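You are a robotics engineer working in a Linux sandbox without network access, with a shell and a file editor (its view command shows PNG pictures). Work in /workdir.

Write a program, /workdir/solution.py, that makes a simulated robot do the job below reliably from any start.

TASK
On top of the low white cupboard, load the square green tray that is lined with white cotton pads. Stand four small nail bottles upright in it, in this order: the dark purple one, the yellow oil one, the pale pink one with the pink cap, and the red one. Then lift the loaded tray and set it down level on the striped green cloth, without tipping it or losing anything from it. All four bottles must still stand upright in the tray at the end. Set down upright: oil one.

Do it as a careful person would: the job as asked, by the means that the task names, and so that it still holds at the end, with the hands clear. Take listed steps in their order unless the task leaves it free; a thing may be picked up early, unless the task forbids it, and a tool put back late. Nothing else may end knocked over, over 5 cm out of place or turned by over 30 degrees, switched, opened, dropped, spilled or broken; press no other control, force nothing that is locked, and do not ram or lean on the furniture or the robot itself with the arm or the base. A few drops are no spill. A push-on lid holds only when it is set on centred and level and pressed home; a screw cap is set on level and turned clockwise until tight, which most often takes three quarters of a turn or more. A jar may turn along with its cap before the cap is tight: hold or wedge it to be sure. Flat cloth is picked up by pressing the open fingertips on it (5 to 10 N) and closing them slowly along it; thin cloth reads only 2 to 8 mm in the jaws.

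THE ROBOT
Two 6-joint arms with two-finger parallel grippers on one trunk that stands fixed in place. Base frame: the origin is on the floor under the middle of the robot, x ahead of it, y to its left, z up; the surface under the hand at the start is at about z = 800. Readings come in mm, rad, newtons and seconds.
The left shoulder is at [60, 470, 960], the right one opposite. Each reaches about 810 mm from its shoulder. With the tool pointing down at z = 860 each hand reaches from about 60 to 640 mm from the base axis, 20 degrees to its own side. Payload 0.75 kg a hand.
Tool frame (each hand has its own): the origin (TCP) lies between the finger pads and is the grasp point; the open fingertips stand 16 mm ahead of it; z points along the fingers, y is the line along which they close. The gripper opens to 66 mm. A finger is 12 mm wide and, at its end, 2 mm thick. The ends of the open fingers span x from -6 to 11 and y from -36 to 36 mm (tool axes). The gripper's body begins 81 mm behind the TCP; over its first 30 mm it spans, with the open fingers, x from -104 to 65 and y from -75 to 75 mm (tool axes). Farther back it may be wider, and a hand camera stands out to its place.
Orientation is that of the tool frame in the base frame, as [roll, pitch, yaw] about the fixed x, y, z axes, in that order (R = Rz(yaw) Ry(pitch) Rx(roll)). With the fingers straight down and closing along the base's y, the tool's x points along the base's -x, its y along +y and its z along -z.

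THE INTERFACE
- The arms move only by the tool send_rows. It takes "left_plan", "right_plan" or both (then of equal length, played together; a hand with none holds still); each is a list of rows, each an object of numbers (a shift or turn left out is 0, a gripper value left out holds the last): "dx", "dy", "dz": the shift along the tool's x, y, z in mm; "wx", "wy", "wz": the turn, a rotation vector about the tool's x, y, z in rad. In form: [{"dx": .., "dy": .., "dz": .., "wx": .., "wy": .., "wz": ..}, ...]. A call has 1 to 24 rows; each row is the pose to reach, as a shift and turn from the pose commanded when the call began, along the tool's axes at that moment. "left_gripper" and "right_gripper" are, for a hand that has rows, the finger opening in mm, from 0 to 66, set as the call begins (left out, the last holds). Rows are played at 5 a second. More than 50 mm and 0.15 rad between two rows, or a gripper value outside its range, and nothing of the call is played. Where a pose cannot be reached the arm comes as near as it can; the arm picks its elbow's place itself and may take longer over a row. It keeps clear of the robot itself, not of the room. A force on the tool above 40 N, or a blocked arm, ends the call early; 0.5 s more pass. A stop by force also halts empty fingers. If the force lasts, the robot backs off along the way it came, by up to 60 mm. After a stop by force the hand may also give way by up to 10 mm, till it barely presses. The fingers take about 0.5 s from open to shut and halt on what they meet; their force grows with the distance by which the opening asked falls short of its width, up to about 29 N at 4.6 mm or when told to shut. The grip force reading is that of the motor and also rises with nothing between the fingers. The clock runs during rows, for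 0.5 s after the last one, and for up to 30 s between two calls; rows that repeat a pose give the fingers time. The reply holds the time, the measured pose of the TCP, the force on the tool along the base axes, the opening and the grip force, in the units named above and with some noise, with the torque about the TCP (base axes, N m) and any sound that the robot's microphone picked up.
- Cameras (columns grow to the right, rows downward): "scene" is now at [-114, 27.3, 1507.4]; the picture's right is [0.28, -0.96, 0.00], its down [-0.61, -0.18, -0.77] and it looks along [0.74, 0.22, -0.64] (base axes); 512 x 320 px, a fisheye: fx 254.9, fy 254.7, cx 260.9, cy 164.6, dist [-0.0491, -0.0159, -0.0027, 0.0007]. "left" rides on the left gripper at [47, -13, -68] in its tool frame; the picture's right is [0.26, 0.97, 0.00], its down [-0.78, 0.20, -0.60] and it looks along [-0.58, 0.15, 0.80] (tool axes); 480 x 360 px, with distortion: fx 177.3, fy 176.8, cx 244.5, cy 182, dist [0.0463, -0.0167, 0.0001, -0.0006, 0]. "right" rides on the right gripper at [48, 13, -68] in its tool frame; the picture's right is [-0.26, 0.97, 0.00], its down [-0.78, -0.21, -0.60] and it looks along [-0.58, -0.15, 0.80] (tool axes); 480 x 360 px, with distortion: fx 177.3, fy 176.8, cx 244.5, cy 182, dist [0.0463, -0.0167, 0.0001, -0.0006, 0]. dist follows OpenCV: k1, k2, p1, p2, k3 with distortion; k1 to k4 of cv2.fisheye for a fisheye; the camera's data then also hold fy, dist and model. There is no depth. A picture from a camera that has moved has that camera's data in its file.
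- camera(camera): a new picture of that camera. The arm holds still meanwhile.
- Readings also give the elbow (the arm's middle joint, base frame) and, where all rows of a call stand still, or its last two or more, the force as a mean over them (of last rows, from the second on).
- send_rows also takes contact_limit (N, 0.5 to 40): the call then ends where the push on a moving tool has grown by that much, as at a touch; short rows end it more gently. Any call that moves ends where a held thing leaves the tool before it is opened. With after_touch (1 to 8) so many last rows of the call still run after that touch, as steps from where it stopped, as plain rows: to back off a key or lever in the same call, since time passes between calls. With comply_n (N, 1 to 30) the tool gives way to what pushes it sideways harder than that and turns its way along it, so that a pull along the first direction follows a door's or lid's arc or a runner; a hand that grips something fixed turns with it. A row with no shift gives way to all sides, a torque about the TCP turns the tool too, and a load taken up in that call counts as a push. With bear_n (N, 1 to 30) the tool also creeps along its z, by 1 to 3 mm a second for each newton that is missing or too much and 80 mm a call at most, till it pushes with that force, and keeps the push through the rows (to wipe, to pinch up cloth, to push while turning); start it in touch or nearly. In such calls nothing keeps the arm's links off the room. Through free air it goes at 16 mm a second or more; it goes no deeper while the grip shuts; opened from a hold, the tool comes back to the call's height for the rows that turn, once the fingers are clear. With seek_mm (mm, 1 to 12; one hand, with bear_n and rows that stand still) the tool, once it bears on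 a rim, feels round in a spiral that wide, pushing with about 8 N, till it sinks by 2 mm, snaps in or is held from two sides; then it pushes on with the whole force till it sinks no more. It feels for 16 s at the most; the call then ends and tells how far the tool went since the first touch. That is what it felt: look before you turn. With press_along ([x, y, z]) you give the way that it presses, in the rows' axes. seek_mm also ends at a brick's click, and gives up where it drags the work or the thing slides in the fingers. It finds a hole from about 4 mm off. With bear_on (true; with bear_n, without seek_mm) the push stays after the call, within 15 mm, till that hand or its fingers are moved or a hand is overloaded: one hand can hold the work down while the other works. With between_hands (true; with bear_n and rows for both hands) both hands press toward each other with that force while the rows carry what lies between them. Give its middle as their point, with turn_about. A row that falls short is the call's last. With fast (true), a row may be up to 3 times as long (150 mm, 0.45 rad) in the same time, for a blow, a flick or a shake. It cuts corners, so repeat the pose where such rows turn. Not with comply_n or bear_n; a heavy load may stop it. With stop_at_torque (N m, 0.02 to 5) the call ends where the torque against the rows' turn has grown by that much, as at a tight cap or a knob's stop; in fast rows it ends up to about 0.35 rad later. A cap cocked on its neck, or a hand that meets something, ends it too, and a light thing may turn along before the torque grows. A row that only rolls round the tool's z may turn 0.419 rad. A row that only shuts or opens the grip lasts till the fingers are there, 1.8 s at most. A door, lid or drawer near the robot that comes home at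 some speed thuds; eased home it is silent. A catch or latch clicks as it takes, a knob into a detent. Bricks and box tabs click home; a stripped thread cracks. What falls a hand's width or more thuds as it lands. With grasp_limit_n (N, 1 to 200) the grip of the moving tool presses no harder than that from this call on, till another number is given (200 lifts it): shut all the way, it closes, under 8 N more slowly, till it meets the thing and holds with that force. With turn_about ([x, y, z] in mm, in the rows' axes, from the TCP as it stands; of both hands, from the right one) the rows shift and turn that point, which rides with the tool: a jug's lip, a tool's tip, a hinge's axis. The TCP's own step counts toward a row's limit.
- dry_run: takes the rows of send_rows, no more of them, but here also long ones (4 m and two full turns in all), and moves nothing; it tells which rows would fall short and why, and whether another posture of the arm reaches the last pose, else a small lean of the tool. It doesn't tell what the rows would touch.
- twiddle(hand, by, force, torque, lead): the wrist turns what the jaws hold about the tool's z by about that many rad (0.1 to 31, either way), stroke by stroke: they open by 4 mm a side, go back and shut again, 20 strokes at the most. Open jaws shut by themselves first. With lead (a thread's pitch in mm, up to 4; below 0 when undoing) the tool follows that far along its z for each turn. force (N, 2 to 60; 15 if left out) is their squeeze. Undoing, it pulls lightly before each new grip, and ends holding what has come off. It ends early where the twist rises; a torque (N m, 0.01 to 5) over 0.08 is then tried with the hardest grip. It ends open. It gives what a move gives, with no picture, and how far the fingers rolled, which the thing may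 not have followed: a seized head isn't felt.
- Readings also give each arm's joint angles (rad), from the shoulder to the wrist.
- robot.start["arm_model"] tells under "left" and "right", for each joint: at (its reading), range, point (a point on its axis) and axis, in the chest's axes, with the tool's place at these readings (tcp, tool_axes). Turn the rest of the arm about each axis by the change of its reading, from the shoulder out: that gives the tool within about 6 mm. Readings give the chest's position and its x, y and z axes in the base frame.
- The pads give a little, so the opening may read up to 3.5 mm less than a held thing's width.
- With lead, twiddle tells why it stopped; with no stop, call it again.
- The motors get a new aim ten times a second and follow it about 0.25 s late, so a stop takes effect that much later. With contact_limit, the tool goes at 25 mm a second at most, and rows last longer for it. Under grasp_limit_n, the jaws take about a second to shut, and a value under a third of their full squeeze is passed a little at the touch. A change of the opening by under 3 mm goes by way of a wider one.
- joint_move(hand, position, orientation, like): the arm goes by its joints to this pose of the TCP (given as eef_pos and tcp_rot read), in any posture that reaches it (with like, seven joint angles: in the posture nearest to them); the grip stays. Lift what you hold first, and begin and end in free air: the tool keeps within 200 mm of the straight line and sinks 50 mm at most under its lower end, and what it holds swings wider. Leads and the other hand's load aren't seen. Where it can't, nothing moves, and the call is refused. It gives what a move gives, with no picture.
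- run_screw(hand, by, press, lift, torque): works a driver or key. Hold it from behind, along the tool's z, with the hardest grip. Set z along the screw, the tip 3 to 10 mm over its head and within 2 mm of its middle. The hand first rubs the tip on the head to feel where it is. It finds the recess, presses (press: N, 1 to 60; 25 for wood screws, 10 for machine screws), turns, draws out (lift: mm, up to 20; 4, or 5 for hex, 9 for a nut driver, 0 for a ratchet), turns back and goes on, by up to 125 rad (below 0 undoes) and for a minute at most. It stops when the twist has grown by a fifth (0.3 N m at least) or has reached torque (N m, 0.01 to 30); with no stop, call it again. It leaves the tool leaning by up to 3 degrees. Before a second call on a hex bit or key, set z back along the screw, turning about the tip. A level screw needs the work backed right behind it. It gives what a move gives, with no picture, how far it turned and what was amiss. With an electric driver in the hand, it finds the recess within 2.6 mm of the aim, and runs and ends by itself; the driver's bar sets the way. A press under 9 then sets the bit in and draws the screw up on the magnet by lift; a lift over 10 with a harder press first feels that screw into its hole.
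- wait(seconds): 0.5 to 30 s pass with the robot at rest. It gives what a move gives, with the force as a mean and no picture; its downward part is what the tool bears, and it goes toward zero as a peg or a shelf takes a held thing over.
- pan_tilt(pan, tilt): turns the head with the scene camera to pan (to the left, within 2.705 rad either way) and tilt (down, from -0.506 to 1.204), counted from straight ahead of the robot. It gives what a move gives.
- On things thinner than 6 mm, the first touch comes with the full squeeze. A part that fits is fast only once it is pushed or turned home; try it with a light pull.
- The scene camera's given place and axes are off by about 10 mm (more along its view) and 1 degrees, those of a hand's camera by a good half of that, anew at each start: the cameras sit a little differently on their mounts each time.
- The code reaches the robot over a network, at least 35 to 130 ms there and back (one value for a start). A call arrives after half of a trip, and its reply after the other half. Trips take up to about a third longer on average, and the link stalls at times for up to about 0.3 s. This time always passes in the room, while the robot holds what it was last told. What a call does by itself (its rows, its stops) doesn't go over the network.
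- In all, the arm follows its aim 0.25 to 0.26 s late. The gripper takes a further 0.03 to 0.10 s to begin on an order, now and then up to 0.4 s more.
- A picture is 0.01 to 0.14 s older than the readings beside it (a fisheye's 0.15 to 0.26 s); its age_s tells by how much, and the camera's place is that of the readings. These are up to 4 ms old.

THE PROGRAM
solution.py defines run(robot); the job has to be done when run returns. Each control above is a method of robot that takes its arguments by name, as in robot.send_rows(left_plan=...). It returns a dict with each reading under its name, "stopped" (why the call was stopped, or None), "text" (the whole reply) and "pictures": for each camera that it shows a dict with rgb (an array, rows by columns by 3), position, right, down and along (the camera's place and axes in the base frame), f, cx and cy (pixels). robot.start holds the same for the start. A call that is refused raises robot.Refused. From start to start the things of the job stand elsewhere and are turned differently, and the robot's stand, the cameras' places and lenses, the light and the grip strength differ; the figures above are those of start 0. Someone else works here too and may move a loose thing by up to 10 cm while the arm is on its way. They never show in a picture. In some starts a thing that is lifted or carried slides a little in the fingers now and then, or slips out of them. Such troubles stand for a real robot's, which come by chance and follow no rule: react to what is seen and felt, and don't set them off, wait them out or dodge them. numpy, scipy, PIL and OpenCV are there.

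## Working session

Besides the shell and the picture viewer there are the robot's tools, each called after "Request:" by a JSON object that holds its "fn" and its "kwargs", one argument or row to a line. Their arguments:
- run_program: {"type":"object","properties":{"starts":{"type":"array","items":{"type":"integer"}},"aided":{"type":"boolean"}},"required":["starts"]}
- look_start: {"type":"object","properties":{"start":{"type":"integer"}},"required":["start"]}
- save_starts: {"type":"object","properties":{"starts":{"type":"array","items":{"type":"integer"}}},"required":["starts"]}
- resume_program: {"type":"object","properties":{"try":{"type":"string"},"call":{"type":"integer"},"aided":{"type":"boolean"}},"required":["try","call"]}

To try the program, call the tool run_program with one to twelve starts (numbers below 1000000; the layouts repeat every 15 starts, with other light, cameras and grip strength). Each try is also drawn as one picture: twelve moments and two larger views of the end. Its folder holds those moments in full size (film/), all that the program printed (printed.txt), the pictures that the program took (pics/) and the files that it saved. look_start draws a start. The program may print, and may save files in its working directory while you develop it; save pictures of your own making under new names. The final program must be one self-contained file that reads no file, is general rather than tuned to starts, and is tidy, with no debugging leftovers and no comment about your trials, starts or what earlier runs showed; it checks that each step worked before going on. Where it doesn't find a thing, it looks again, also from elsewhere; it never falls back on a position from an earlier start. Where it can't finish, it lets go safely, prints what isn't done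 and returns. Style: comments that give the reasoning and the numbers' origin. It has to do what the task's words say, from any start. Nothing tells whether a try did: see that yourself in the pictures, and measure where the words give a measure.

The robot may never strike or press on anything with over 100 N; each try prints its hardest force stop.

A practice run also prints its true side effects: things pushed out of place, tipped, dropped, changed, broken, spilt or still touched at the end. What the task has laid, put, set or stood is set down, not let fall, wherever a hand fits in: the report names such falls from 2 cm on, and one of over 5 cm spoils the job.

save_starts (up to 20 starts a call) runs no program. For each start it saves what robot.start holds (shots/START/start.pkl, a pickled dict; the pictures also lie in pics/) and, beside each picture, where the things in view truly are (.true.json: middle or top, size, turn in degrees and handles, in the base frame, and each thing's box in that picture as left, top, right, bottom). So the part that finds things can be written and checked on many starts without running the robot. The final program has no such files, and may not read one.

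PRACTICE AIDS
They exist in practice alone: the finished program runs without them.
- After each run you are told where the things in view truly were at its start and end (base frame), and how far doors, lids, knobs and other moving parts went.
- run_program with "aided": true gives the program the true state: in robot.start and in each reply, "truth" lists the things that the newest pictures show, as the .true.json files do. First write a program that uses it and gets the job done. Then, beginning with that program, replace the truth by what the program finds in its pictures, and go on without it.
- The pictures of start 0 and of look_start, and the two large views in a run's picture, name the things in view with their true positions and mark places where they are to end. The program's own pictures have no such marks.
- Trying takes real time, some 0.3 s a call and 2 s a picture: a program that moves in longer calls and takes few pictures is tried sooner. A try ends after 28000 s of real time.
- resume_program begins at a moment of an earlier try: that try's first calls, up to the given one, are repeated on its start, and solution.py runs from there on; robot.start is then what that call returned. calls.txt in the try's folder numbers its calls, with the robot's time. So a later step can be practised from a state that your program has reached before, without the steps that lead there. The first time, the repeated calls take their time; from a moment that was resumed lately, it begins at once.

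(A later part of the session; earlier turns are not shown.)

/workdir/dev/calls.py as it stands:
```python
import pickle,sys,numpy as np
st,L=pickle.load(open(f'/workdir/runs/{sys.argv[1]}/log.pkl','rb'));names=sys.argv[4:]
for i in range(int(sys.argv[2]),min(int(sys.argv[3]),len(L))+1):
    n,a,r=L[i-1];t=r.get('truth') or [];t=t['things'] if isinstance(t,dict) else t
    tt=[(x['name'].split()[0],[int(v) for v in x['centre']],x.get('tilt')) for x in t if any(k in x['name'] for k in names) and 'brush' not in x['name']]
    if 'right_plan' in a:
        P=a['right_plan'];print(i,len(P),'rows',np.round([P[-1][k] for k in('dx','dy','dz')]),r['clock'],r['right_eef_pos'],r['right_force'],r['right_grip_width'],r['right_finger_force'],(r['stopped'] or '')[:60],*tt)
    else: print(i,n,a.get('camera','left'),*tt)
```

Request:
{"fn": "run_program", "kwargs": {
  "starts": [12,13,14,15,16,17,18,19,20,21],
  "aided": true
}}

```text
start 12: the program ran to its end; ended at 363 s after 203 calls; force stops 0; side effects: none; picture: runs/017_start12/film.png
truly, at the start (base frame, mm): plum polish bottle middle [495.0, -90.0, 823.0], turned -90.0 degrees; pad tray top [377.0, -17.0, 804.0], turned 97.0 degrees; cuticle oil bottle middle [495.0, 10.0, 823.0], turned -90.0 degrees; pink gel bottle middle [450.0, 100.0, 823.0], turned -90.0 degrees; red polish bottle middle [340.0, 110.0, 823.0], turned -90.0 degrees; cotton pad tray middle [377.0, -17.0, 806.0], turned 97.0 degrees; small terry cloth middle [377.0, -252.0, 803.0], its own corners [[278.0, -148.0, 803.0], [272.0, -346.0, 803.0], [471.0, -352.0, 803.0], [477.0, -155.0, 803.0]], 100% lying open; spray bottle trigger middle [313.0, 310.0, 1025.0], turned to -0.0 degrees (shut 0.0, open 20.0); red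 polish brush middle [340.0, 110.0, 841.0], turned -90.0 degrees; spray bottle middle [350.0, 310.0, 935.0], turned 0.0 degrees; pink gel brush middle [450.0, 100.0, 841.0], turned -90.0 degrees; cotton pad middle [338.0, 11.0, 802.0], its own corners [[370.0, -11.0, 802.0], [358.0, 38.0, 802.0], [307.0, 33.0, 802.0], [320.0, -16.0, 802.0]], 100% lying open; cotton pad middle [398.0, 19.0, 802.0], its own corners [[427.0, -6.0, 802.0], [420.0, 44.0, 802.0], [369.0, 44.0, 802.0], [377.0, -6.0, 802.0]], 100% lying open; plum polish brush middle [495.0, -90.0, 841.0], turned -90.0 degrees; cotton pad middle [346.0, -48.0, 802.0], its own corners [[377.0, -72.0, 802.0], [367.0, -22.0, 802.0], [316.0, -25.0, 802.0], [326.0, -74.0, 802.0]], 100% lying open; cuticle oil brush middle [495.0, 10.0, 841.0], turned -90.0 degrees
truly, at the end (base frame, mm): plum polish bottle middle [337.0, -263.0, 830.0], turned -82.0 degrees; pad tray top [374.0, -247.0, 809.0], turned 90.0 degrees; cuticle oil bottle middle [342.0, -211.0, 830.0], turned -85.0 degrees; pink gel bottle middle [413.0, -265.0, 830.0], turned -102.0 degrees; red polish bottle middle [403.0, -211.0, 830.0], turned -90.0 degrees; cotton pad tray middle [374.0, -247.0, 811.0], turned 90.0 degrees; small terry cloth middle [378.0, -252.0, 803.0], its own corners [[278.0, -149.0, 803.0], [273.0, -346.0, 803.0], [471.0, -352.0, 803.0], [476.0, -155.0, 803.0]], 100% lying open; spray bottle trigger middle [313.0, 310.0, 1025.0], turned to -0.0 degrees (shut 0.0, open 20.0); plum polish brush middle [337.0, -263.0, 848.0], turned -82.0 degrees; cuticle oil brush middle [342.0, -211.0, 848.0], turned -85.0 degrees; pink gel brush middle [413.0, -265.0, 848.0], turned -102.0 degrees; red polish brush middle [403.0, -211.0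, 848.0], turned -90.0 degrees; spray bottle middle [350.0, 310.0, 935.0], turned 0.0 degrees; cotton pad middle [340.0, -274.0, 807.0], its own corners [[367.0, -301.0, 807.0], [364.0, -251.0, 807.0], [313.0, -247.0, 807.0], [317.0, -298.0, 807.0]], 100% lying open; cotton pad middle [339.0, -215.0, 807.0], its own corners [[367.0, -242.0, 807.0], [362.0, -191.0, 807.0], [311.0, -189.0, 807.0], [317.0, -240.0, 807.0]], 100% lying open; cotton pad middle [400.0, -274.0, 807.0], its own corners [[425.0, -304.0, 807.0], [426.0, -254.0, 807.0], [376.0, -245.0, 807.0], [375.0, -295.0, 807.0]], 100% lying open
truly, parts that move: spray bottle trigger turns from 0 (shut) to 20 (open) degrees: -0 at the start, -0 to -0 on the way, -0 at the end; body lotion pump bottle pump slides from 0 (shut) to 13 (open) mm: -0 at the start, -0 to -0 on the way, -0 at the end
Trying again: the pink bottle is not between the fingers.
Trying again: the pink bottle is not between the fingers.

start 13: the program ran to its end; ended at 313 s after 168 calls; force stops 0; side effects: none; picture: runs/017_start13/film.png
truly, at the start (base frame, mm): plum polish bottle middle [495.0, -90.0, 823.0], turned -90.0 degrees; pad tray top [356.0, -25.0, 804.0], turned -178.0 degrees; cuticle oil bottle middle [495.0, 10.0, 823.0], turned -90.0 degrees; pink gel bottle middle [450.0, 100.0, 823.0], turned -90.0 degrees; red polish bottle middle [340.0, 110.0, 823.0], turned -90.0 degrees; cotton pad tray middle [356.0, -25.0, 806.0], turned -178.0 degrees; small terry cloth middle [377.0, -252.0, 803.0], its own corners [[278.0, -148.0, 803.0], [272.0, -346.0, 803.0], [471.0, -352.0, 803.0], [477.0, -155.0, 803.0]], 100% lying open; spray bottle trigger middle [313.0, 310.0, 1025.0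], turned to -0.0 degrees (shut 0.0, open 20.0); red polish brush middle [340.0, 110.0, 841.0], turned -90.0 degrees; pink gel brush middle [450.0, 100.0, 841.0], turned -90.0 degrees; spray bottle middle [350.0, 310.0, 935.0], turned 0.0 degrees; cuticle oil brush middle [495.0, 10.0, 841.0], turned -90.0 degrees; lid middle [570.0, 190.0, 927.0], turned -90.0 degrees; cotton pad middle [324.0, -61.0, 802.0], its own corners [[349.0, -31.0, 802.0], [299.0, -39.0, 802.0], [299.0, -89.0, 802.0], [349.0, -82.0, 802.0]], 100% lying open; cotton pad middle [322.0, 0.0, 802.0], its own corners [[350.0, 26.0, 802.0], [299.0, 24.0, 802.0], [294.0, -26.0, 802.0], [345.0, -24.0, 802.0]], 100% lying open; cotton pad middle [382.0, 2.0, 802.0], its own corners [[411.0, 27.0, 802.0], [361.0, 27.0, 802.0], [353.0, -23.0, 802.0], [403.0, -23.0, 802.0]], 100% lying open
truly, at the end (base frame, mm): plum polish bottle middle [358.0, -285.0, 830.0], turned -82.0 degrees; pad tray top [376.0, -246.0, 809.0], turned 176.0 degrees; cuticle oil bottle middle [410.0, -281.0, 830.0], turned -107.0 degrees; pink gel bottle middle [411.0, -219.0, 830.0], turned -96.0 degrees; red polish bottle middle [362.0, -205.0, 830.0], turned -99.0 degrees; cotton pad tray middle [376.0, -246.0, 811.0], turned 176.0 degrees; small terry cloth middle [377.0, -252.0, 803.0], its own corners [[278.0, -148.0, 803.0], [272.0, -346.0, 803.0], [471.0, -352.0, 803.0], [477.0, -155.0, 803.0]], 100% lying open; spray bottle trigger middle [313.0, 310.0, 1025.0], turned to -0.0 degrees (shut 0.0, open 20.0); plum polish brush middle [358.0, -285.0, 848.0], turned -82.0 degrees; cuticle oil brush middle [410.0, -281.0, 848.0], turned -107.0 degrees; red polish brush middle [362.0, -205.0, 848.0], turned -99.0 degrees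; pink gel brush middle [411.0, -219.0, 848.0], turned -96.0 degrees; spray bottle middle [350.0, 310.0, 935.0], turned 0.0 degrees; cotton pad middle [340.0, -279.0, 807.0], its own corners [[368.0, -252.0, 807.0], [318.0, -255.0, 807.0], [313.0, -305.0, 807.0], [363.0, -303.0, 807.0]], 100% lying open; cotton pad middle [343.0, -218.0, 807.0], its own corners [[373.0, -194.0, 807.0], [323.0, -192.0, 807.0], [313.0, -242.0, 807.0], [363.0, -244.0, 807.0]], 100% lying open; cotton pad middle [399.0, -283.0, 807.0], its own corners [[428.0, -257.0, 807.0], [378.0, -257.0, 807.0], [371.0, -308.0, 807.0], [421.0, -307.0, 807.0]], 100% lying open
truly, parts that move: spray bottle trigger turns from 0 (shut) to 20 (open) degrees: -0 at the start, -0 to -0 on the way, -0 at the end; body lotion pump bottle pump slides from 0 (shut) to 13 (open) mm: -0 at the start, -0 to -0 on the way, -0 at the end

start 14: the program ran to its end; ended at 0 s after 0 calls; force stops 0; side effects: none; picture: runs/017_start14/film.png
truly, at the start (base frame, mm): plum polish bottle middle [495.0, -190.0, 823.0], turned -90.0 degrees; pad tray top [369.0, -166.0, 804.0], turned 3.0 degrees; cuticle oil bottle middle [495.0, -90.0, 823.0], turned -90.0 degrees; pink gel bottle middle [450.0, 0.0, 823.0], turned -90.0 degrees; red polish bottle middle [340.0, 10.0, 823.0], turned -90.0 degrees; cotton pad tray middle [369.0, -166.0, 806.0], turned 3.0 degrees; small terry cloth middle [377.0, -352.0, 803.0], its own corners [[278.0, -248.0, 803.0], [272.0, -446.0, 803.0], [471.0, -452.0, 803.0], [477.0, -255.0, 803.0]], 100% lying open; spray bottle trigger middle [313.0, 210.0, 1025.0], turned to -0.0 degrees (shut 0.0, open 20.0); red polish brush middle [340.0, 10.0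, 841.0], turned -90.0 degrees; pink gel brush middle [450.0, 0.0, 841.0], turned -90.0 degrees; spray bottle middle [350.0, 210.0, 935.0], turned 0.0 degrees; cotton pad middle [340.0, -133.0, 802.0], its own corners [[315.0, -162.0, 802.0], [365.0, -156.0, 802.0], [366.0, -105.0, 802.0], [316.0, -111.0, 802.0]], 100% lying open; cuticle oil brush middle [495.0, -90.0, 841.0], turned -90.0 degrees; cotton pad middle [344.0, -193.0, 802.0], its own corners [[316.0, -219.0, 802.0], [366.0, -218.0, 802.0], [372.0, -168.0, 802.0], [322.0, -169.0, 802.0]], 100% lying open; cotton pad middle [400.0, -130.0, 802.0], its own corners [[376.0, -160.0, 802.0], [425.0, -151.0, 802.0], [424.0, -100.0, 802.0], [374.0, -109.0, 802.0]], 100% lying open; lid middle [570.0, 90.0, 927.0], turned -90.0 degrees
truly, at the end (base frame, mm): plum polish bottle middle [495.0, -190.0, 823.0], turned -90.0 degrees; pad tray top [369.0, -166.0, 804.0], turned 3.0 degrees; cuticle oil bottle middle [495.0, -90.0, 823.0], turned -90.0 degrees; pink gel bottle middle [450.0, 0.0, 823.0], turned -90.0 degrees; red polish bottle middle [340.0, 10.0, 823.0], turned -90.0 degrees; cotton pad tray middle [369.0, -166.0, 806.0], turned 3.0 degrees; small terry cloth middle [377.0, -352.0, 803.0], its own corners [[278.0, -248.0, 803.0], [272.0, -446.0, 803.0], [471.0, -452.0, 803.0], [477.0, -255.0, 803.0]], 100% lying open; spray bottle trigger middle [313.0, 210.0, 1025.0], turned to -0.0 degrees (shut 0.0, open 20.0); red polish brush middle [340.0, 10.0, 841.0], turned -90.0 degrees; pink gel brush middle [450.0, 0.0, 841.0], turned -90.0 degrees; spray bottle middle [350.0, 210.0, 935.0], turned 0.0 degrees; cotton pad middle [340.0, -133.0, 802.0], its own corners [[315.0, -162.0, 802.0], [365.0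, -156.0, 802.0], [366.0, -105.0, 802.0], [316.0, -111.0, 802.0]], 100% lying open; cuticle oil brush middle [495.0, -90.0, 841.0], turned -90.0 degrees; cotton pad middle [344.0, -193.0, 802.0], its own corners [[316.0, -219.0, 802.0], [366.0, -218.0, 802.0], [372.0, -168.0, 802.0], [322.0, -169.0, 802.0]], 100% lying open; cotton pad middle [400.0, -130.0, 802.0], its own corners [[376.0, -160.0, 802.0], [425.0, -151.0, 802.0], [424.0, -100.0, 802.0], [374.0, -109.0, 802.0]], 100% lying open; lid middle [570.0, 90.0, 927.0], turned -90.0 degrees
truly, parts that move: spray bottle trigger turns from 0 (shut) to 20 (open) degrees: -0 at the start, -0 to -0 on the way, -0 at the end
Trying again: the left arm cannot reach [ 289.    1. 1065.].
Trying again: the left arm cannot reach [ 289.    1. 1065.].
Trying again: the left arm cannot reach [ 289.    1. 1065.].
Trying again: the left arm cannot reach [ 289.    1. 1065.].

start 15: the program ran to its end; ended at 355 s after 151 calls; force stops 0; side effects: pad tray on the floor; cotton pad was pushed out of place; cotton pad was pushed out of place; cotton pad was pushed out of place; cotton pad was pushed out of place; cotton pad is still touched; picture: runs/017_start15/film.png
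truly, at the start (base frame, mm): plum polish bottle middle [545.0, -90.0, 823.0], turned -90.0 degrees; pad tray top [392.0, -63.0, 804.0], turned -7.0 degrees; cuticle oil bottle middle [545.0, 10.0, 823.0], turned -90.0 degrees; pink gel bottle middle [500.0, 100.0, 823.0], turned -90.0 degrees; red polish bottle middle [390.0, 110.0, 823.0], turned -90.0 degrees; cotton pad tray middle [392.0, -63.0, 806.0], turned -7.0 degrees; small terry cloth middle [427.0, -252.0, 803.0], its own corners [[328.0, -148.0, 803.0], [322.0, -346.0, 803.0], [521.0, -352.0, 803.0], [527.0, -155.0, 803.0]], 100% lying open; red polish brush middle [390.0, 110.0, 841.0], turned -90.0 degrees; spray bottle trigger middle [363.0, 310.0, 1025.0], turned to -0.0 degrees (shut 0.0, open 20.0); pink gel brush middle [500.0, 100.0, 841.0], turned -90.0 degrees; spray bottle middle [400.0, 310.0, 935.0], turned 0.0 degrees; cotton pad middle [370.0, -25.0, 802.0], its own corners [[339.0, -49.0, 802.0], [390.0, -52.0, 802.0], [400.0, -2.0, 802.0], [350.0, 1.0, 802.0]], 100% lying open; cotton pad middle [429.0, -33.0, 802.0], its own corners [[400.0, -58.0, 802.0], [450.0, -59.0, 802.0], [458.0, -8.0, 802.0], [408.0, -8.0, 802.0]], 100% lying open; cuticle oil brush middle [545.0, 10.0, 841.0], turned -90.0 degrees; cotton pad middle [362.0, -85.0, 802.0], its own corners [[330.0, -105.0, 802.0], [379.0, -114.0, 802.0], [395.0, -65.0, 802.0], [345.0, -57.0, 802.0]], 100% lying open; cotton pad middle [422.0, -93.0, 802.0], its own corners [[390.0, -115.0, 802.0], [440.0, -120.0, 802.0], [453.0, -71.0, 802.0], [403.0, -66.0, 802.0]], 100% lying open
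truly, at the end (base frame, mm): plum polish bottle middle [548.0, -88.0, 823.0], turned -94.0 degrees; cuticle oil bottle middle [545.0, 10.0, 823.0], turned -90.0 degrees; pink gel bottle middle [500.0, 100.0, 823.0], turned -90.0 degrees; red polish bottle middle [390.0, 110.0, 823.0], turned -90.0 degrees; small terry cloth middle [427.0, -252.0, 803.0], its own corners [[328.0, -148.0, 803.0], [322.0, -346.0, 803.0], [521.0, -352.0, 803.0], [527.0, -155.0, 803.0]], 100% lying open; spray bottle middle [400.0, 310.0, 935.0], turned 0.0 degrees; plum polish brush middle [548.0, -88.0, 841.0], turned -94.0 degrees; red polish brush middle [390.0, 110.0, 841.0], turned -90.0 degrees; pink gel brush middle [500.0, 100.0, 841.0], turned -90.0 degrees; hand cream tube middle [620.0, -50.0, 865.0], turned 90.0 degrees; hand cream cap middle [620.0, -50.0, 806.0], turned 90.0 degrees; body lotion pump bottle pump middle [620.0, 320.0, 998.0], slid to -0.0 (shut 0.0, open 13.0); cuticle oil brush middle [545.0, 10.0, 841.0], turned -90.0 degrees; lid middle [620.0, 190.0, 927.0], turned -90.0 degrees; polish remover bottle middle [620.0, 190.0, 866.0], turned -90.0 degrees; body lotion pump bottle middle [620.0, 310.0, 888.0], turned -90.0 degrees
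truly, parts that move: spray bottle trigger turns from 0 (shut) to 20 (open) degrees: -0 at the start, -0 to -0 on the way, -0 at the end; body lotion pump bottle pump slides from 0 (shut) to 13 (open) mm: -0 at the start, -0 to -0 on the way, -0 at the end
Trying again: the tray is not under the purple bottle.
Trying again: the tray is not to be seen.
Trying again: the tray is not to be seen.
Trying again: the tray is not to be seen.

start 16: the program ran to its end; ended at 289 s after 164 calls; force stops 0; side effects: none; picture: runs/017_start16/film.png
truly, at the start (base frame, mm): plum polish bottle middle [545.0, -90.0, 823.0], turned -90.0 degrees; pad tray top [439.0, -11.0, 804.0], turned -11.0 degrees; cuticle oil bottle middle [545.0, 10.0, 823.0], turned -90.0 degrees; pink gel bottle middle [500.0, 100.0, 823.0], turned -90.0 degrees; red polish bottle middle [390.0, 110.0, 823.0], turned -90.0 degrees; cotton pad tray middle [439.0, -11.0, 806.0], turned -11.0 degrees; small terry cloth middle [427.0, -252.0, 803.0], its own corners [[328.0, -148.0, 803.0], [322.0, -346.0, 803.0], [521.0, -352.0, 803.0], [527.0, -155.0, 803.0]], 100% lying open; spray bottle trigger middle [363.0, 310.0, 1025.0], turned to -0.0 degrees (shut 0.0, open 20.0); red polish brush middle [390.0, 110.0, 841.0], turned -90.0 degrees; spray bottle middle [400.0, 310.0, 935.0], turned 0.0 degrees; pink gel brush middle [500.0, 100.0, 841.0], turned -90.0 degrees; cotton pad middle [419.0, 28.0, 802.0], its own corners [[387.0, 6.0, 802.0], [437.0, 0.0, 802.0], [450.0, 49.0, 802.0], [400.0, 55.0, 802.0]], 100% lying open; cotton pad middle [408.0, -32.0, 802.0], its own corners [[375.0, -50.0, 802.0], [424.0, -61.0, 802.0], [442.0, -14.0, 802.0], [392.0, -2.0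, 802.0]], 100% lying open; cotton pad middle [478.0, 17.0, 802.0], its own corners [[447.0, -6.0, 802.0], [497.0, -10.0, 802.0], [508.0, 40.0, 802.0], [458.0, 43.0, 802.0]], 100% lying open; cuticle oil brush middle [545.0, 10.0, 841.0], turned -90.0 degrees; lid middle [620.0, 190.0, 927.0], turned -90.0 degrees
truly, at the end (base frame, mm): plum polish bottle middle [366.0, -286.0, 831.0], turned -60.0 degrees; pad tray top [404.0, -267.0, 809.0], turned 1.0 degrees; cuticle oil bottle middle [443.0, -278.0, 830.0], turned -68.0 degrees; pink gel bottle middle [436.0, -233.0, 830.0], turned -126.0 degrees; red polish bottle middle [372.0, -232.0, 831.0], turned -84.0 degrees; cotton pad tray middle [404.0, -267.0, 811.0], turned 1.0 degrees; small terry cloth middle [428.0, -252.0, 803.0], its own corners [[328.0, -148.0, 803.0], [323.0, -344.0, 804.0], [520.0, -351.0, 803.0], [526.0, -154.0, 803.0]], 100% lying open; plum polish brush middle [366.0, -286.0, 848.0], turned -60.0 degrees; red polish brush middle [372.0, -232.0, 848.0], turned -84.0 degrees; cuticle oil brush middle [443.0, -278.0, 848.0], turned -68.0 degrees; pink gel brush middle [436.0, -233.0, 848.0], turned -126.0 degrees; cotton pad middle [379.0, -295.0, 807.0], its own corners [[349.0, -318.0, 807.0], [399.0, -321.0, 807.0], [409.0, -271.0, 807.0], [358.0, -269.0, 807.0]], 100% lying open; spray bottle middle [400.0, 310.0, 935.0], turned 0.0 degrees; cotton pad middle [377.0, -233.0, 807.0], its own corners [[350.0, -261.0, 807.0], [400.0, -257.0, 807.0], [403.0, -206.0, 807.0], [353.0, -210.0, 807.0]], 100% lying open; cotton pad middle [437.0, -293.0, 807.0], its own corners [[410.0, -319.0, 807.0], [460.0, -316.0, 807.0], [465.0, -267.0, 807.0], [414.0, -269.0, 807.0]], 100% lying open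; cotton pad middle [436.0, -232.0, 807.0], its own corners [[411.0, -261.0, 807.0], [461.0, -254.0, 807.0], [462.0, -203.0, 807.0], [412.0, -210.0, 807.0]], 100% lying open
truly, parts that move: spray bottle trigger turns from 0 (shut) to 20 (open) degrees: -0 at the start, -0 to -0 on the way, -0 at the end; body lotion pump bottle pump slides from 0 (shut) to 13 (open) mm: -0 at the start, -0 to -0 on the way, -0 at the end

start 17: the program ran to its end; ended at 338 s after 178 calls; force stops 0; side effects: pink gel tipped; picture: runs/017_start17/film.png
truly, at the start (base frame, mm): plum polish bottle middle [545.0, -90.0, 823.0], turned -90.0 degrees; pad tray top [411.0, -8.0, 804.0], turned -90.0 degrees; cuticle oil bottle middle [545.0, 10.0, 823.0], turned -90.0 degrees; pink gel bottle middle [500.0, 100.0, 823.0], turned -90.0 degrees; red polish bottle middle [390.0, 110.0, 823.0], turned -90.0 degrees; cotton pad tray middle [411.0, -8.0, 806.0], turned -90.0 degrees; small terry cloth middle [427.0, -252.0, 803.0], its own corners [[328.0, -148.0, 803.0], [322.0, -346.0, 803.0], [521.0, -352.0, 803.0], [527.0, -155.0, 803.0]], 100% lying open; spray bottle trigger middle [363.0, 310.0, 1025.0], turned to -0.0 degrees (shut 0.0, open 20.0); red polish brush middle [390.0, 110.0, 841.0], turned -90.0 degrees; spray bottle middle [400.0, 310.0, 935.0], turned 0.0 degrees; pink gel brush middle [500.0, 100.0, 841.0], turned -90.0 degrees; cotton pad middle [386.0, -42.0, 802.0], its own corners [[360.0, -13.0, 802.0], [361.0, -64.0, 802.0], [411.0, -70.0, 802.0], [410.0, -19.0, 802.0]], 100% lying open; cotton pad middle [385.0, 18.0, 802.0], its own corners [[361.0, 48.0, 802.0], [359.0, -2.0, 802.0], [409.0, -11.0, 802.0], [410.0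, 39.0, 802.0]], 100% lying open; cotton pad middle [446.0, -41.0, 802.0], its own corners [[417.0, -15.0, 802.0], [423.0, -65.0, 802.0], [474.0, -66.0, 802.0], [468.0, -16.0, 802.0]], 100% lying open; plum polish brush middle [545.0, -90.0, 841.0], turned -90.0 degrees; cotton pad middle [445.0, 19.0, 802.0], its own corners [[418.0, 46.0, 802.0], [422.0, -4.0, 802.0], [472.0, -8.0, 802.0], [469.0, 43.0, 802.0]], 100% lying open
truly, at the end (base frame, mm): plum polish bottle middle [396.0, -208.0, 830.0], turned -71.0 degrees; pad tray top [425.0, -241.0, 809.0], turned -91.0 degrees; cuticle oil bottle middle [387.0, -254.0, 831.0], turned -81.0 degrees; pink gel bottle middle [470.0, -232.0, 822.0], turned -36.0 degrees; red polish bottle middle [456.0, -205.0, 830.0], turned -81.0 degrees; cotton pad tray middle [425.0, -241.0, 811.0], turned -91.0 degrees; small terry cloth middle [428.0, -250.0, 804.0], its own corners [[328.0, -149.0, 803.0], [325.0, -344.0, 803.0], [519.0, -346.0, 803.0], [526.0, -153.0, 803.0]], 100% lying open; cuticle oil brush middle [387.0, -252.0, 848.0], turned -81.0 degrees; plum polish brush middle [396.0, -208.0, 848.0], turned -71.0 degrees; red polish brush middle [456.0, -205.0, 848.0], turned -81.0 degrees; cotton pad middle [399.0, -276.0, 811.0], its own corners [[374.0, -249.0, 807.0], [375.0, -298.0, 812.0], [425.0, -303.0, 812.0], [424.0, -256.0, 807.0]], 100% lying open; spray bottle middle [400.0, 310.0, 935.0], turned 0.0 degrees; cotton pad middle [400.0, -217.0, 807.0], its own corners [[377.0, -186.0, 807.0], [373.0, -236.0, 807.0], [423.0, -247.0, 807.0], [426.0, -197.0, 807.0]], 100% lying open; cotton pad middle [460.0, -274.0, 811.0], its own corners [[432.0, -249.0, 807.0], [437.0, -298.0, 812.0], [487.0, -301.0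, 811.0], [483.0, -251.0, 807.0]], 100% lying open; pink gel brush middle [477.0, -216.0, 823.0], turned -36.0 degrees; cotton pad middle [461.0, -216.0, 807.0], its own corners [[433.0, -189.0, 807.0], [437.0, -240.0, 807.0], [488.0, -243.0, 807.0], [484.0, -193.0, 807.0]], 100% lying open
truly, parts that move: spray bottle trigger turns from 0 (shut) to 20 (open) degrees: -0 at the start, -0 to -0 on the way, -0 at the end; body lotion pump bottle pump slides from 0 (shut) to 13 (open) mm: -0 at the start, -0 to -0 on the way, -0 at the end
Trying again: the fallen pink bottle cannot be got at.
Trying again: the fallen pink bottle cannot be got at.
Trying again: the fallen pink bottle cannot be got at.
Trying again: the fallen pink bottle cannot be got at.

start 18: the simulator could not run this start; take another

start 19: the program ran to its end; ended at 306 s after 163 calls; force stops 0; side effects: none; picture: runs/017_start19/film.png
truly, at the start (base frame, mm): plum polish bottle middle [495.0, -90.0, 823.0], turned -90.0 degrees; pad tray top [355.0, -62.0, 804.0], turned -92.0 degrees; cuticle oil bottle middle [495.0, 10.0, 823.0], turned -90.0 degrees; pink gel bottle middle [450.0, 100.0, 823.0], turned -90.0 degrees; red polish bottle middle [340.0, 110.0, 823.0], turned -90.0 degrees; cotton pad tray middle [355.0, -62.0, 806.0], turned -92.0 degrees; small terry cloth middle [377.0, -252.0, 803.0], its own corners [[278.0, -148.0, 803.0], [272.0, -346.0, 803.0], [471.0, -352.0, 803.0], [477.0, -155.0, 803.0]], 100% lying open; red polish brush middle [340.0, 110.0, 841.0], turned -90.0 degrees; spray bottle trigger middle [313.0, 310.0, 1025.0], turned to -0.0 degrees (shut 0.0, open 20.0); pink gel brush middle [450.0, 100.0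, 841.0], turned -90.0 degrees; cotton pad middle [330.0, -35.0, 802.0], its own corners [[307.0, -4.0, 802.0], [303.0, -54.0, 802.0], [353.0, -65.0, 802.0], [357.0, -15.0, 802.0]], 100% lying open; spray bottle middle [350.0, 310.0, 935.0], turned 0.0 degrees; cuticle oil brush middle [495.0, 10.0, 841.0], turned -90.0 degrees; cotton pad middle [390.0, -36.0, 802.0], its own corners [[364.0, -8.0, 802.0], [366.0, -59.0, 802.0], [416.0, -64.0, 802.0], [415.0, -14.0, 802.0]], 100% lying open; cotton pad middle [328.0, -94.0, 802.0], its own corners [[303.0, -65.0, 802.0], [302.0, -115.0, 802.0], [352.0, -124.0, 802.0], [354.0, -73.0, 802.0]], 100% lying open; cotton pad middle [388.0, -96.0, 802.0], its own corners [[361.0, -69.0, 802.0], [365.0, -120.0, 802.0], [416.0, -123.0, 802.0], [411.0, -72.0, 802.0]], 100% lying open
truly, at the end (base frame, mm): plum polish bottle middle [359.0, -287.0, 831.0], turned -77.0 degrees; pad tray top [375.0, -249.0, 809.0], turned -90.0 degrees; cuticle oil bottle middle [413.0, -280.0, 830.0], turned -105.0 degrees; pink gel bottle middle [410.0, -215.0, 830.0], turned -77.0 degrees; red polish bottle middle [359.0, -208.0, 830.0], turned -98.0 degrees; cotton pad tray middle [375.0, -249.0, 811.0], turned -90.0 degrees; small terry cloth middle [378.0, -252.0, 803.0], its own corners [[278.0, -148.0, 803.0], [272.0, -346.0, 803.0], [471.0, -352.0, 803.0], [477.0, -155.0, 803.0]], 100% lying open; spray bottle trigger middle [313.0, 310.0, 1025.0], turned to -0.0 degrees (shut 0.0, open 20.0); plum polish brush middle [359.0, -287.0, 848.0], turned -77.0 degrees; cuticle oil brush middle [412.0, -280.0, 848.0], turned -105.0 degrees; red polish brush middle [359.0, -208.0, 848.0], turned -98.0 degrees; pink gel brush middle [410.0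, -215.0, 848.0], turned -77.0 degrees; spray bottle middle [350.0, 310.0, 935.0], turned 0.0 degrees; cotton pad middle [349.0, -281.0, 807.0], its own corners [[324.0, -253.0, 807.0], [324.0, -303.0, 807.0], [374.0, -310.0, 807.0], [374.0, -260.0, 807.0]], 100% lying open; cotton pad middle [409.0, -281.0, 807.0], its own corners [[381.0, -255.0, 807.0], [386.0, -306.0, 807.0], [437.0, -307.0, 807.0], [431.0, -257.0, 807.0]], 100% lying open; cotton pad middle [350.0, -221.0, 807.0], its own corners [[326.0, -191.0, 807.0], [323.0, -242.0, 807.0], [373.0, -251.0, 807.0], [375.0, -201.0, 807.0]], 100% lying open
truly, parts that move: spray bottle trigger turns from 0 (shut) to 20 (open) degrees: -0 at the start, -0 to -0 on the way, -0 at the end; body lotion pump bottle pump slides from 0 (shut) to 13 (open) mm: -0 at the start, -0 to -0 on the way, -0 at the end

start 20: the program ran to its end; ended at 279 s after 157 calls; force stops 0; side effects: none; picture: runs/017_start20/film.png
truly, at the start (base frame, mm): plum polish bottle middle [545.0, -90.0, 823.0], turned -90.0 degrees; pad tray top [431.0, -25.0, 804.0], turned -107.0 degrees; cuticle oil bottle middle [545.0, 10.0, 823.0], turned -90.0 degrees; pink gel bottle middle [500.0, 100.0, 823.0], turned -90.0 degrees; red polish bottle middle [390.0, 110.0, 823.0], turned -90.0 degrees; cotton pad tray middle [431.0, -25.0, 806.0], turned -107.0 degrees; small terry cloth middle [427.0, -252.0, 803.0], its own corners [[328.0, -148.0, 803.0], [322.0, -346.0, 803.0], [521.0, -352.0, 803.0], [527.0, -155.0, 803.0]], 100% lying open; red polish brush middle [390.0, 110.0, 841.0], turned -90.0 degrees; spray bottle trigger middle [363.0, 310.0, 1025.0], turned to -0.0 degrees (shut 0.0,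 open 20.0); pink gel brush middle [500.0, 100.0, 841.0], turned -90.0 degrees; cotton pad middle [397.0, -50.0, 802.0], its own corners [[380.0, -15.0, 802.0], [367.0, -63.0, 802.0], [413.0, -84.0, 802.0], [427.0, -35.0, 802.0]], 100% lying open; cotton pad middle [414.0, 8.0, 802.0], its own corners [[399.0, 43.0, 802.0], [383.0, -4.0, 802.0], [428.0, -27.0, 802.0], [444.0, 20.0, 802.0]], 100% lying open; spray bottle middle [400.0, 310.0, 935.0], turned 0.0 degrees; cotton pad middle [455.0, -66.0, 802.0], its own corners [[435.0, -34.0, 802.0], [426.0, -83.0, 802.0], [475.0, -99.0, 802.0], [483.0, -49.0, 802.0]], 100% lying open; plum polish brush middle [545.0, -90.0, 841.0], turned -90.0 degrees; cuticle oil brush middle [545.0, 10.0, 841.0], turned -90.0 degrees
truly, at the end (base frame, mm): plum polish bottle middle [391.0, -263.0, 830.0], turned -62.0 degrees; pad tray top [429.0, -242.0, 809.0], turned -90.0 degrees; cuticle oil bottle middle [469.0, -257.0, 830.0], turned -71.0 degrees; pink gel bottle middle [462.0, -207.0, 831.0], turned -46.0 degrees; red polish bottle middle [396.0, -208.0, 830.0], turned -79.0 degrees; cotton pad tray middle [429.0, -242.0, 811.0], turned -90.0 degrees; small terry cloth middle [428.0, -252.0, 803.0], its own corners [[328.0, -149.0, 803.0], [323.0, -346.0, 803.0], [522.0, -352.0, 803.0], [527.0, -155.0, 803.0]], 100% lying open; spray bottle trigger middle [363.0, 310.0, 1025.0], turned to -0.0 degrees (shut 0.0, open 20.0); plum polish brush middle [391.0, -263.0, 848.0], turned -62.0 degrees; red polish brush middle [396.0, -208.0, 848.0], turned -79.0 degrees; cuticle oil brush middle [469.0, -257.0, 848.0], turned -71.0 degrees; pink gel brush middle [462.0, -207.0, 848.0], turned -46.0 degrees; cotton pad middle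 [404.0, -280.0, 807.0], its own corners [[376.0, -255.0, 807.0], [382.0, -305.0, 807.0], [431.0, -303.0, 807.0], [424.0, -255.0, 807.0]], 100% lying open; spray bottle middle [400.0, 310.0, 935.0], turned 0.0 degrees; cotton pad middle [402.0, -219.0, 807.0], its own corners [[377.0, -189.0, 807.0], [376.0, -240.0, 807.0], [426.0, -248.0, 807.0], [427.0, -197.0, 807.0]], 100% lying open; cotton pad middle [464.0, -276.0, 807.0], its own corners [[434.0, -251.0, 807.0], [442.0, -301.0, 807.0], [492.0, -301.0, 807.0], [485.0, -251.0, 807.0]], 100% lying open
truly, parts that move: spray bottle trigger turns from 0 (shut) to 20 (open) degrees: -0 at the start, -0 to -0 on the way, -0 at the end; body lotion pump bottle pump slides from 0 (shut) to 13 (open) mm: -0 at the start, -0 to -0 on the way, -0 at the end

start 21: the program ran to its end; ended at 361 s after 197 calls; force stops 0; side effects: none; picture: runs/017_start21/film.png
truly, at the start (base frame, mm): plum polish bottle middle [545.0, -90.0, 823.0], turned -90.0 degrees; pad tray top [431.0, -58.0, 804.0], turned 68.0 degrees; cuticle oil bottle middle [545.0, 10.0, 823.0], turned -90.0 degrees; pink gel bottle middle [500.0, 100.0, 823.0], turned -90.0 degrees; red polish bottle middle [390.0, 110.0, 823.0], turned -90.0 degrees; cotton pad tray middle [431.0, -58.0, 806.0], turned 68.0 degrees; small terry cloth middle [427.0, -252.0, 803.0], its own corners [[328.0, -148.0, 803.0], [322.0, -346.0, 803.0], [521.0, -352.0, 803.0], [527.0, -155.0, 803.0]], 100% lying open; spray bottle trigger middle [363.0, 310.0, 1025.0], turned to -0.0 degrees (shut 0.0, open 20.0); red polish brush middle [390.0, 110.0, 841.0], turned -90.0 degrees; cotton pad middle [445.0, -92.0, 802.0], its own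 corners [[457.0, -129.0, 802.0], [477.0, -83.0, 802.0], [434.0, -56.0, 802.0], [414.0, -102.0, 802.0]], 100% lying open; cotton pad middle [389.0, -70.0, 802.0], its own corners [[404.0, -106.0, 802.0], [420.0, -58.0, 802.0], [374.0, -35.0, 802.0], [359.0, -83.0, 802.0]], 100% lying open; plum polish brush middle [545.0, -90.0, 841.0], turned -90.0 degrees; cotton pad middle [467.0, -37.0, 802.0], its own corners [[481.0, -73.0, 802.0], [499.0, -26.0, 802.0], [454.0, -1.0, 802.0], [436.0, -48.0, 802.0]], 100% lying open; cotton pad middle [411.0, -15.0, 802.0], its own corners [[428.0, -49.0, 802.0], [441.0, -1.0, 802.0], [394.0, 19.0, 802.0], [381.0, -29.0, 802.0]], 100% lying open; pink gel brush middle [500.0, 100.0, 841.0], turned -90.0 degrees; spray bottle middle [400.0, 310.0, 935.0], turned 0.0 degrees
truly, at the end (base frame, mm): plum polish bottle middle [464.0, -260.0, 831.0], turned -59.0 degrees; pad tray top [428.0, -243.0, 809.0], turned 89.0 degrees; cuticle oil bottle middle [462.0, -203.0, 830.0], turned -75.0 degrees; pink gel bottle middle [390.0, -261.0, 831.0], turned -71.0 degrees; red polish bottle middle [396.0, -203.0, 830.0], turned -88.0 degrees; cotton pad tray middle [428.0, -243.0, 811.0], turned 89.0 degrees; small terry cloth middle [428.0, -252.0, 803.0], its own corners [[328.0, -149.0, 803.0], [323.0, -346.0, 803.0], [521.0, -352.0, 803.0], [526.0, -155.0, 803.0]], 100% lying open; spray bottle trigger middle [363.0, 310.0, 1025.0], turned to -0.0 degrees (shut 0.0, open 20.0); pink gel brush middle [390.0, -262.0, 848.0], turned -71.0 degrees; red polish brush middle [396.0, -203.0, 848.0], turned -88.0 degrees; plum polish brush middle [464.0, -260.0, 848.0], turned -59.0 degrees; cuticle oil brush middle [462.0, -203.0, 848.0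], turned -75.0 degrees; spray bottle middle [400.0, 310.0, 935.0], turned 0.0 degrees; cotton pad middle [393.0, -270.0, 807.0], its own corners [[420.0, -298.0, 805.0], [417.0, -248.0, 807.0], [367.0, -243.0, 807.0], [370.0, -293.0, 807.0]], 100% lying open; cotton pad middle [393.0, -212.0, 807.0], its own corners [[421.0, -238.0, 807.0], [416.0, -188.0, 807.0], [366.0, -186.0, 807.0], [371.0, -236.0, 807.0]], 100% lying open; cotton pad middle [453.0, -271.0, 807.0], its own corners [[477.0, -300.0, 805.0], [479.0, -251.0, 807.0], [429.0, -242.0, 807.0], [428.0, -290.0, 805.0]], 100% lying open
truly, parts that move: spray bottle trigger turns from 0 (shut) to 20 (open) degrees: -0 at the start, -0 to -0 on the way, -0 at the end; body lotion pump bottle pump slides from 0 (shut) to 13 (open) mm: -0 at the start, -0 to -0 on the way, -0 at the end
Trying again: the pictures of the tray disagree.
```

```bash
cd /workdir/dev; python events.py 017
```

```text
017_start12 ['True'] 203 tip 1.2 tilts 1 1 1 1 | 84 pick MISHAP the pink bottle is not between the fingers; 103 pick MISHAP the pink bottle is not between the fingers
017_start13 ['True'] 168 tip 2.8 tilts 1 4 2 1 | 
017_start14 ['False'] 0 tip tilts | 0 get_ready MISHAP the left arm cannot reach [ 289.    1. 1065.]; 0 get_ready MISHAP the left arm cannot reach [ 289.    1. 1065.]; 0 get_ready MISHAP the left arm cannot reach [ 289.    1. 1065.]; 0 get_ready MISHAP the left arm cannot reach [ 289.    1. 1065.]
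017_start15 ['False'] 151 tip tilts | slide purple @56 [0.0, 0.0, 0.0] tilt 0.1/4 z2; 57 load MISHAP the tray is not under the purple bottle; 95 survey MISHAP the tray is not to be seen; 123 survey MISHAP the tray is not to be seen; 151 survey MISHAP the tray is not to be seen
017_start16 ['True'] 164 tip 1.6 tilts 1 0 1 2 | 
017_start17 ['False'] 178 tip 2.5 tilts 0 2 2 2 | 155 fetch MISHAP the fallen pink bottle cannot be got at; 162 fetch MISHAP the fallen pink bottle cannot be got at; 171 fetch MISHAP the fallen pink bottle cannot be got at; 178 fetch MISHAP the fallen pink bottle cannot be got at
017_start19 ['True'] 163 tip 1.6 tilts 1 1 0 | 
017_start20 ['True'] 157 tip 5.0 tilts 0 2 1 1 | 
017_start21 ['True'] 197 tip -0.2 tilts 0 1 3 | 43 get_ready MISHAP the pictures of the tray disagree
```

```bash
cd /workdir/dev; head -8 ../runs/017_start15/trace.txt | cut -c1-220; python calls.py 017_start15 48 60 plum "pad tray"
```

```text
43 62s get_ready miss 0.5 14 z 802.7 tray (-2.1,0.4,0.0) cloth (-1.0,0.0,0.0) (-0.5,1.0,-0.0) (-0.5,2.3,-0.0) (-2.9,2.4,1.4) (-3.0,1.7,-0.3) (-0.1,-0.7,0.3,0.4,0.3,-0.6)
50 104s pick purple tool (23.2,-0.0,66.1) err (-4.2,0.5,1.6) tilt 0.2 true (545.0,-90.0,800.0) tilt 1 yaw -90.0 w 16.9
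52 106s in_hand purple tool (23.2,-0.0,66.1) err (-2.5,-1.3,18.7) tilt 0.6 true (542.0,-88.0,804.0) tilt 2 yaw -92.0 w 14.6
56 114s in_hand purple tool (23.2,-0.0,66.1) err (-7.9,-0.9,19.8) tilt 0.1 true (359.0,-73.0,802.0) tilt 4 yaw -78.0 w 14.2
57 load MISHAP the tray is not under the purple bottle
67 142s free_hand
95 survey MISHAP the tray is not to be seen
95 211s free_handTraceback (most recent call last):
  File "/workdir/dev/calls.py", line 5, in <module>
    tt=[(x['name'].split()[0],[int(v) for v in x['centre']],x.get('tilt')) for x in t if any(k in x['name'] for k in names) and 'brush' not in x['name']]
                                               ~^^^^^^^^^^
KeyError: 'centre'
```

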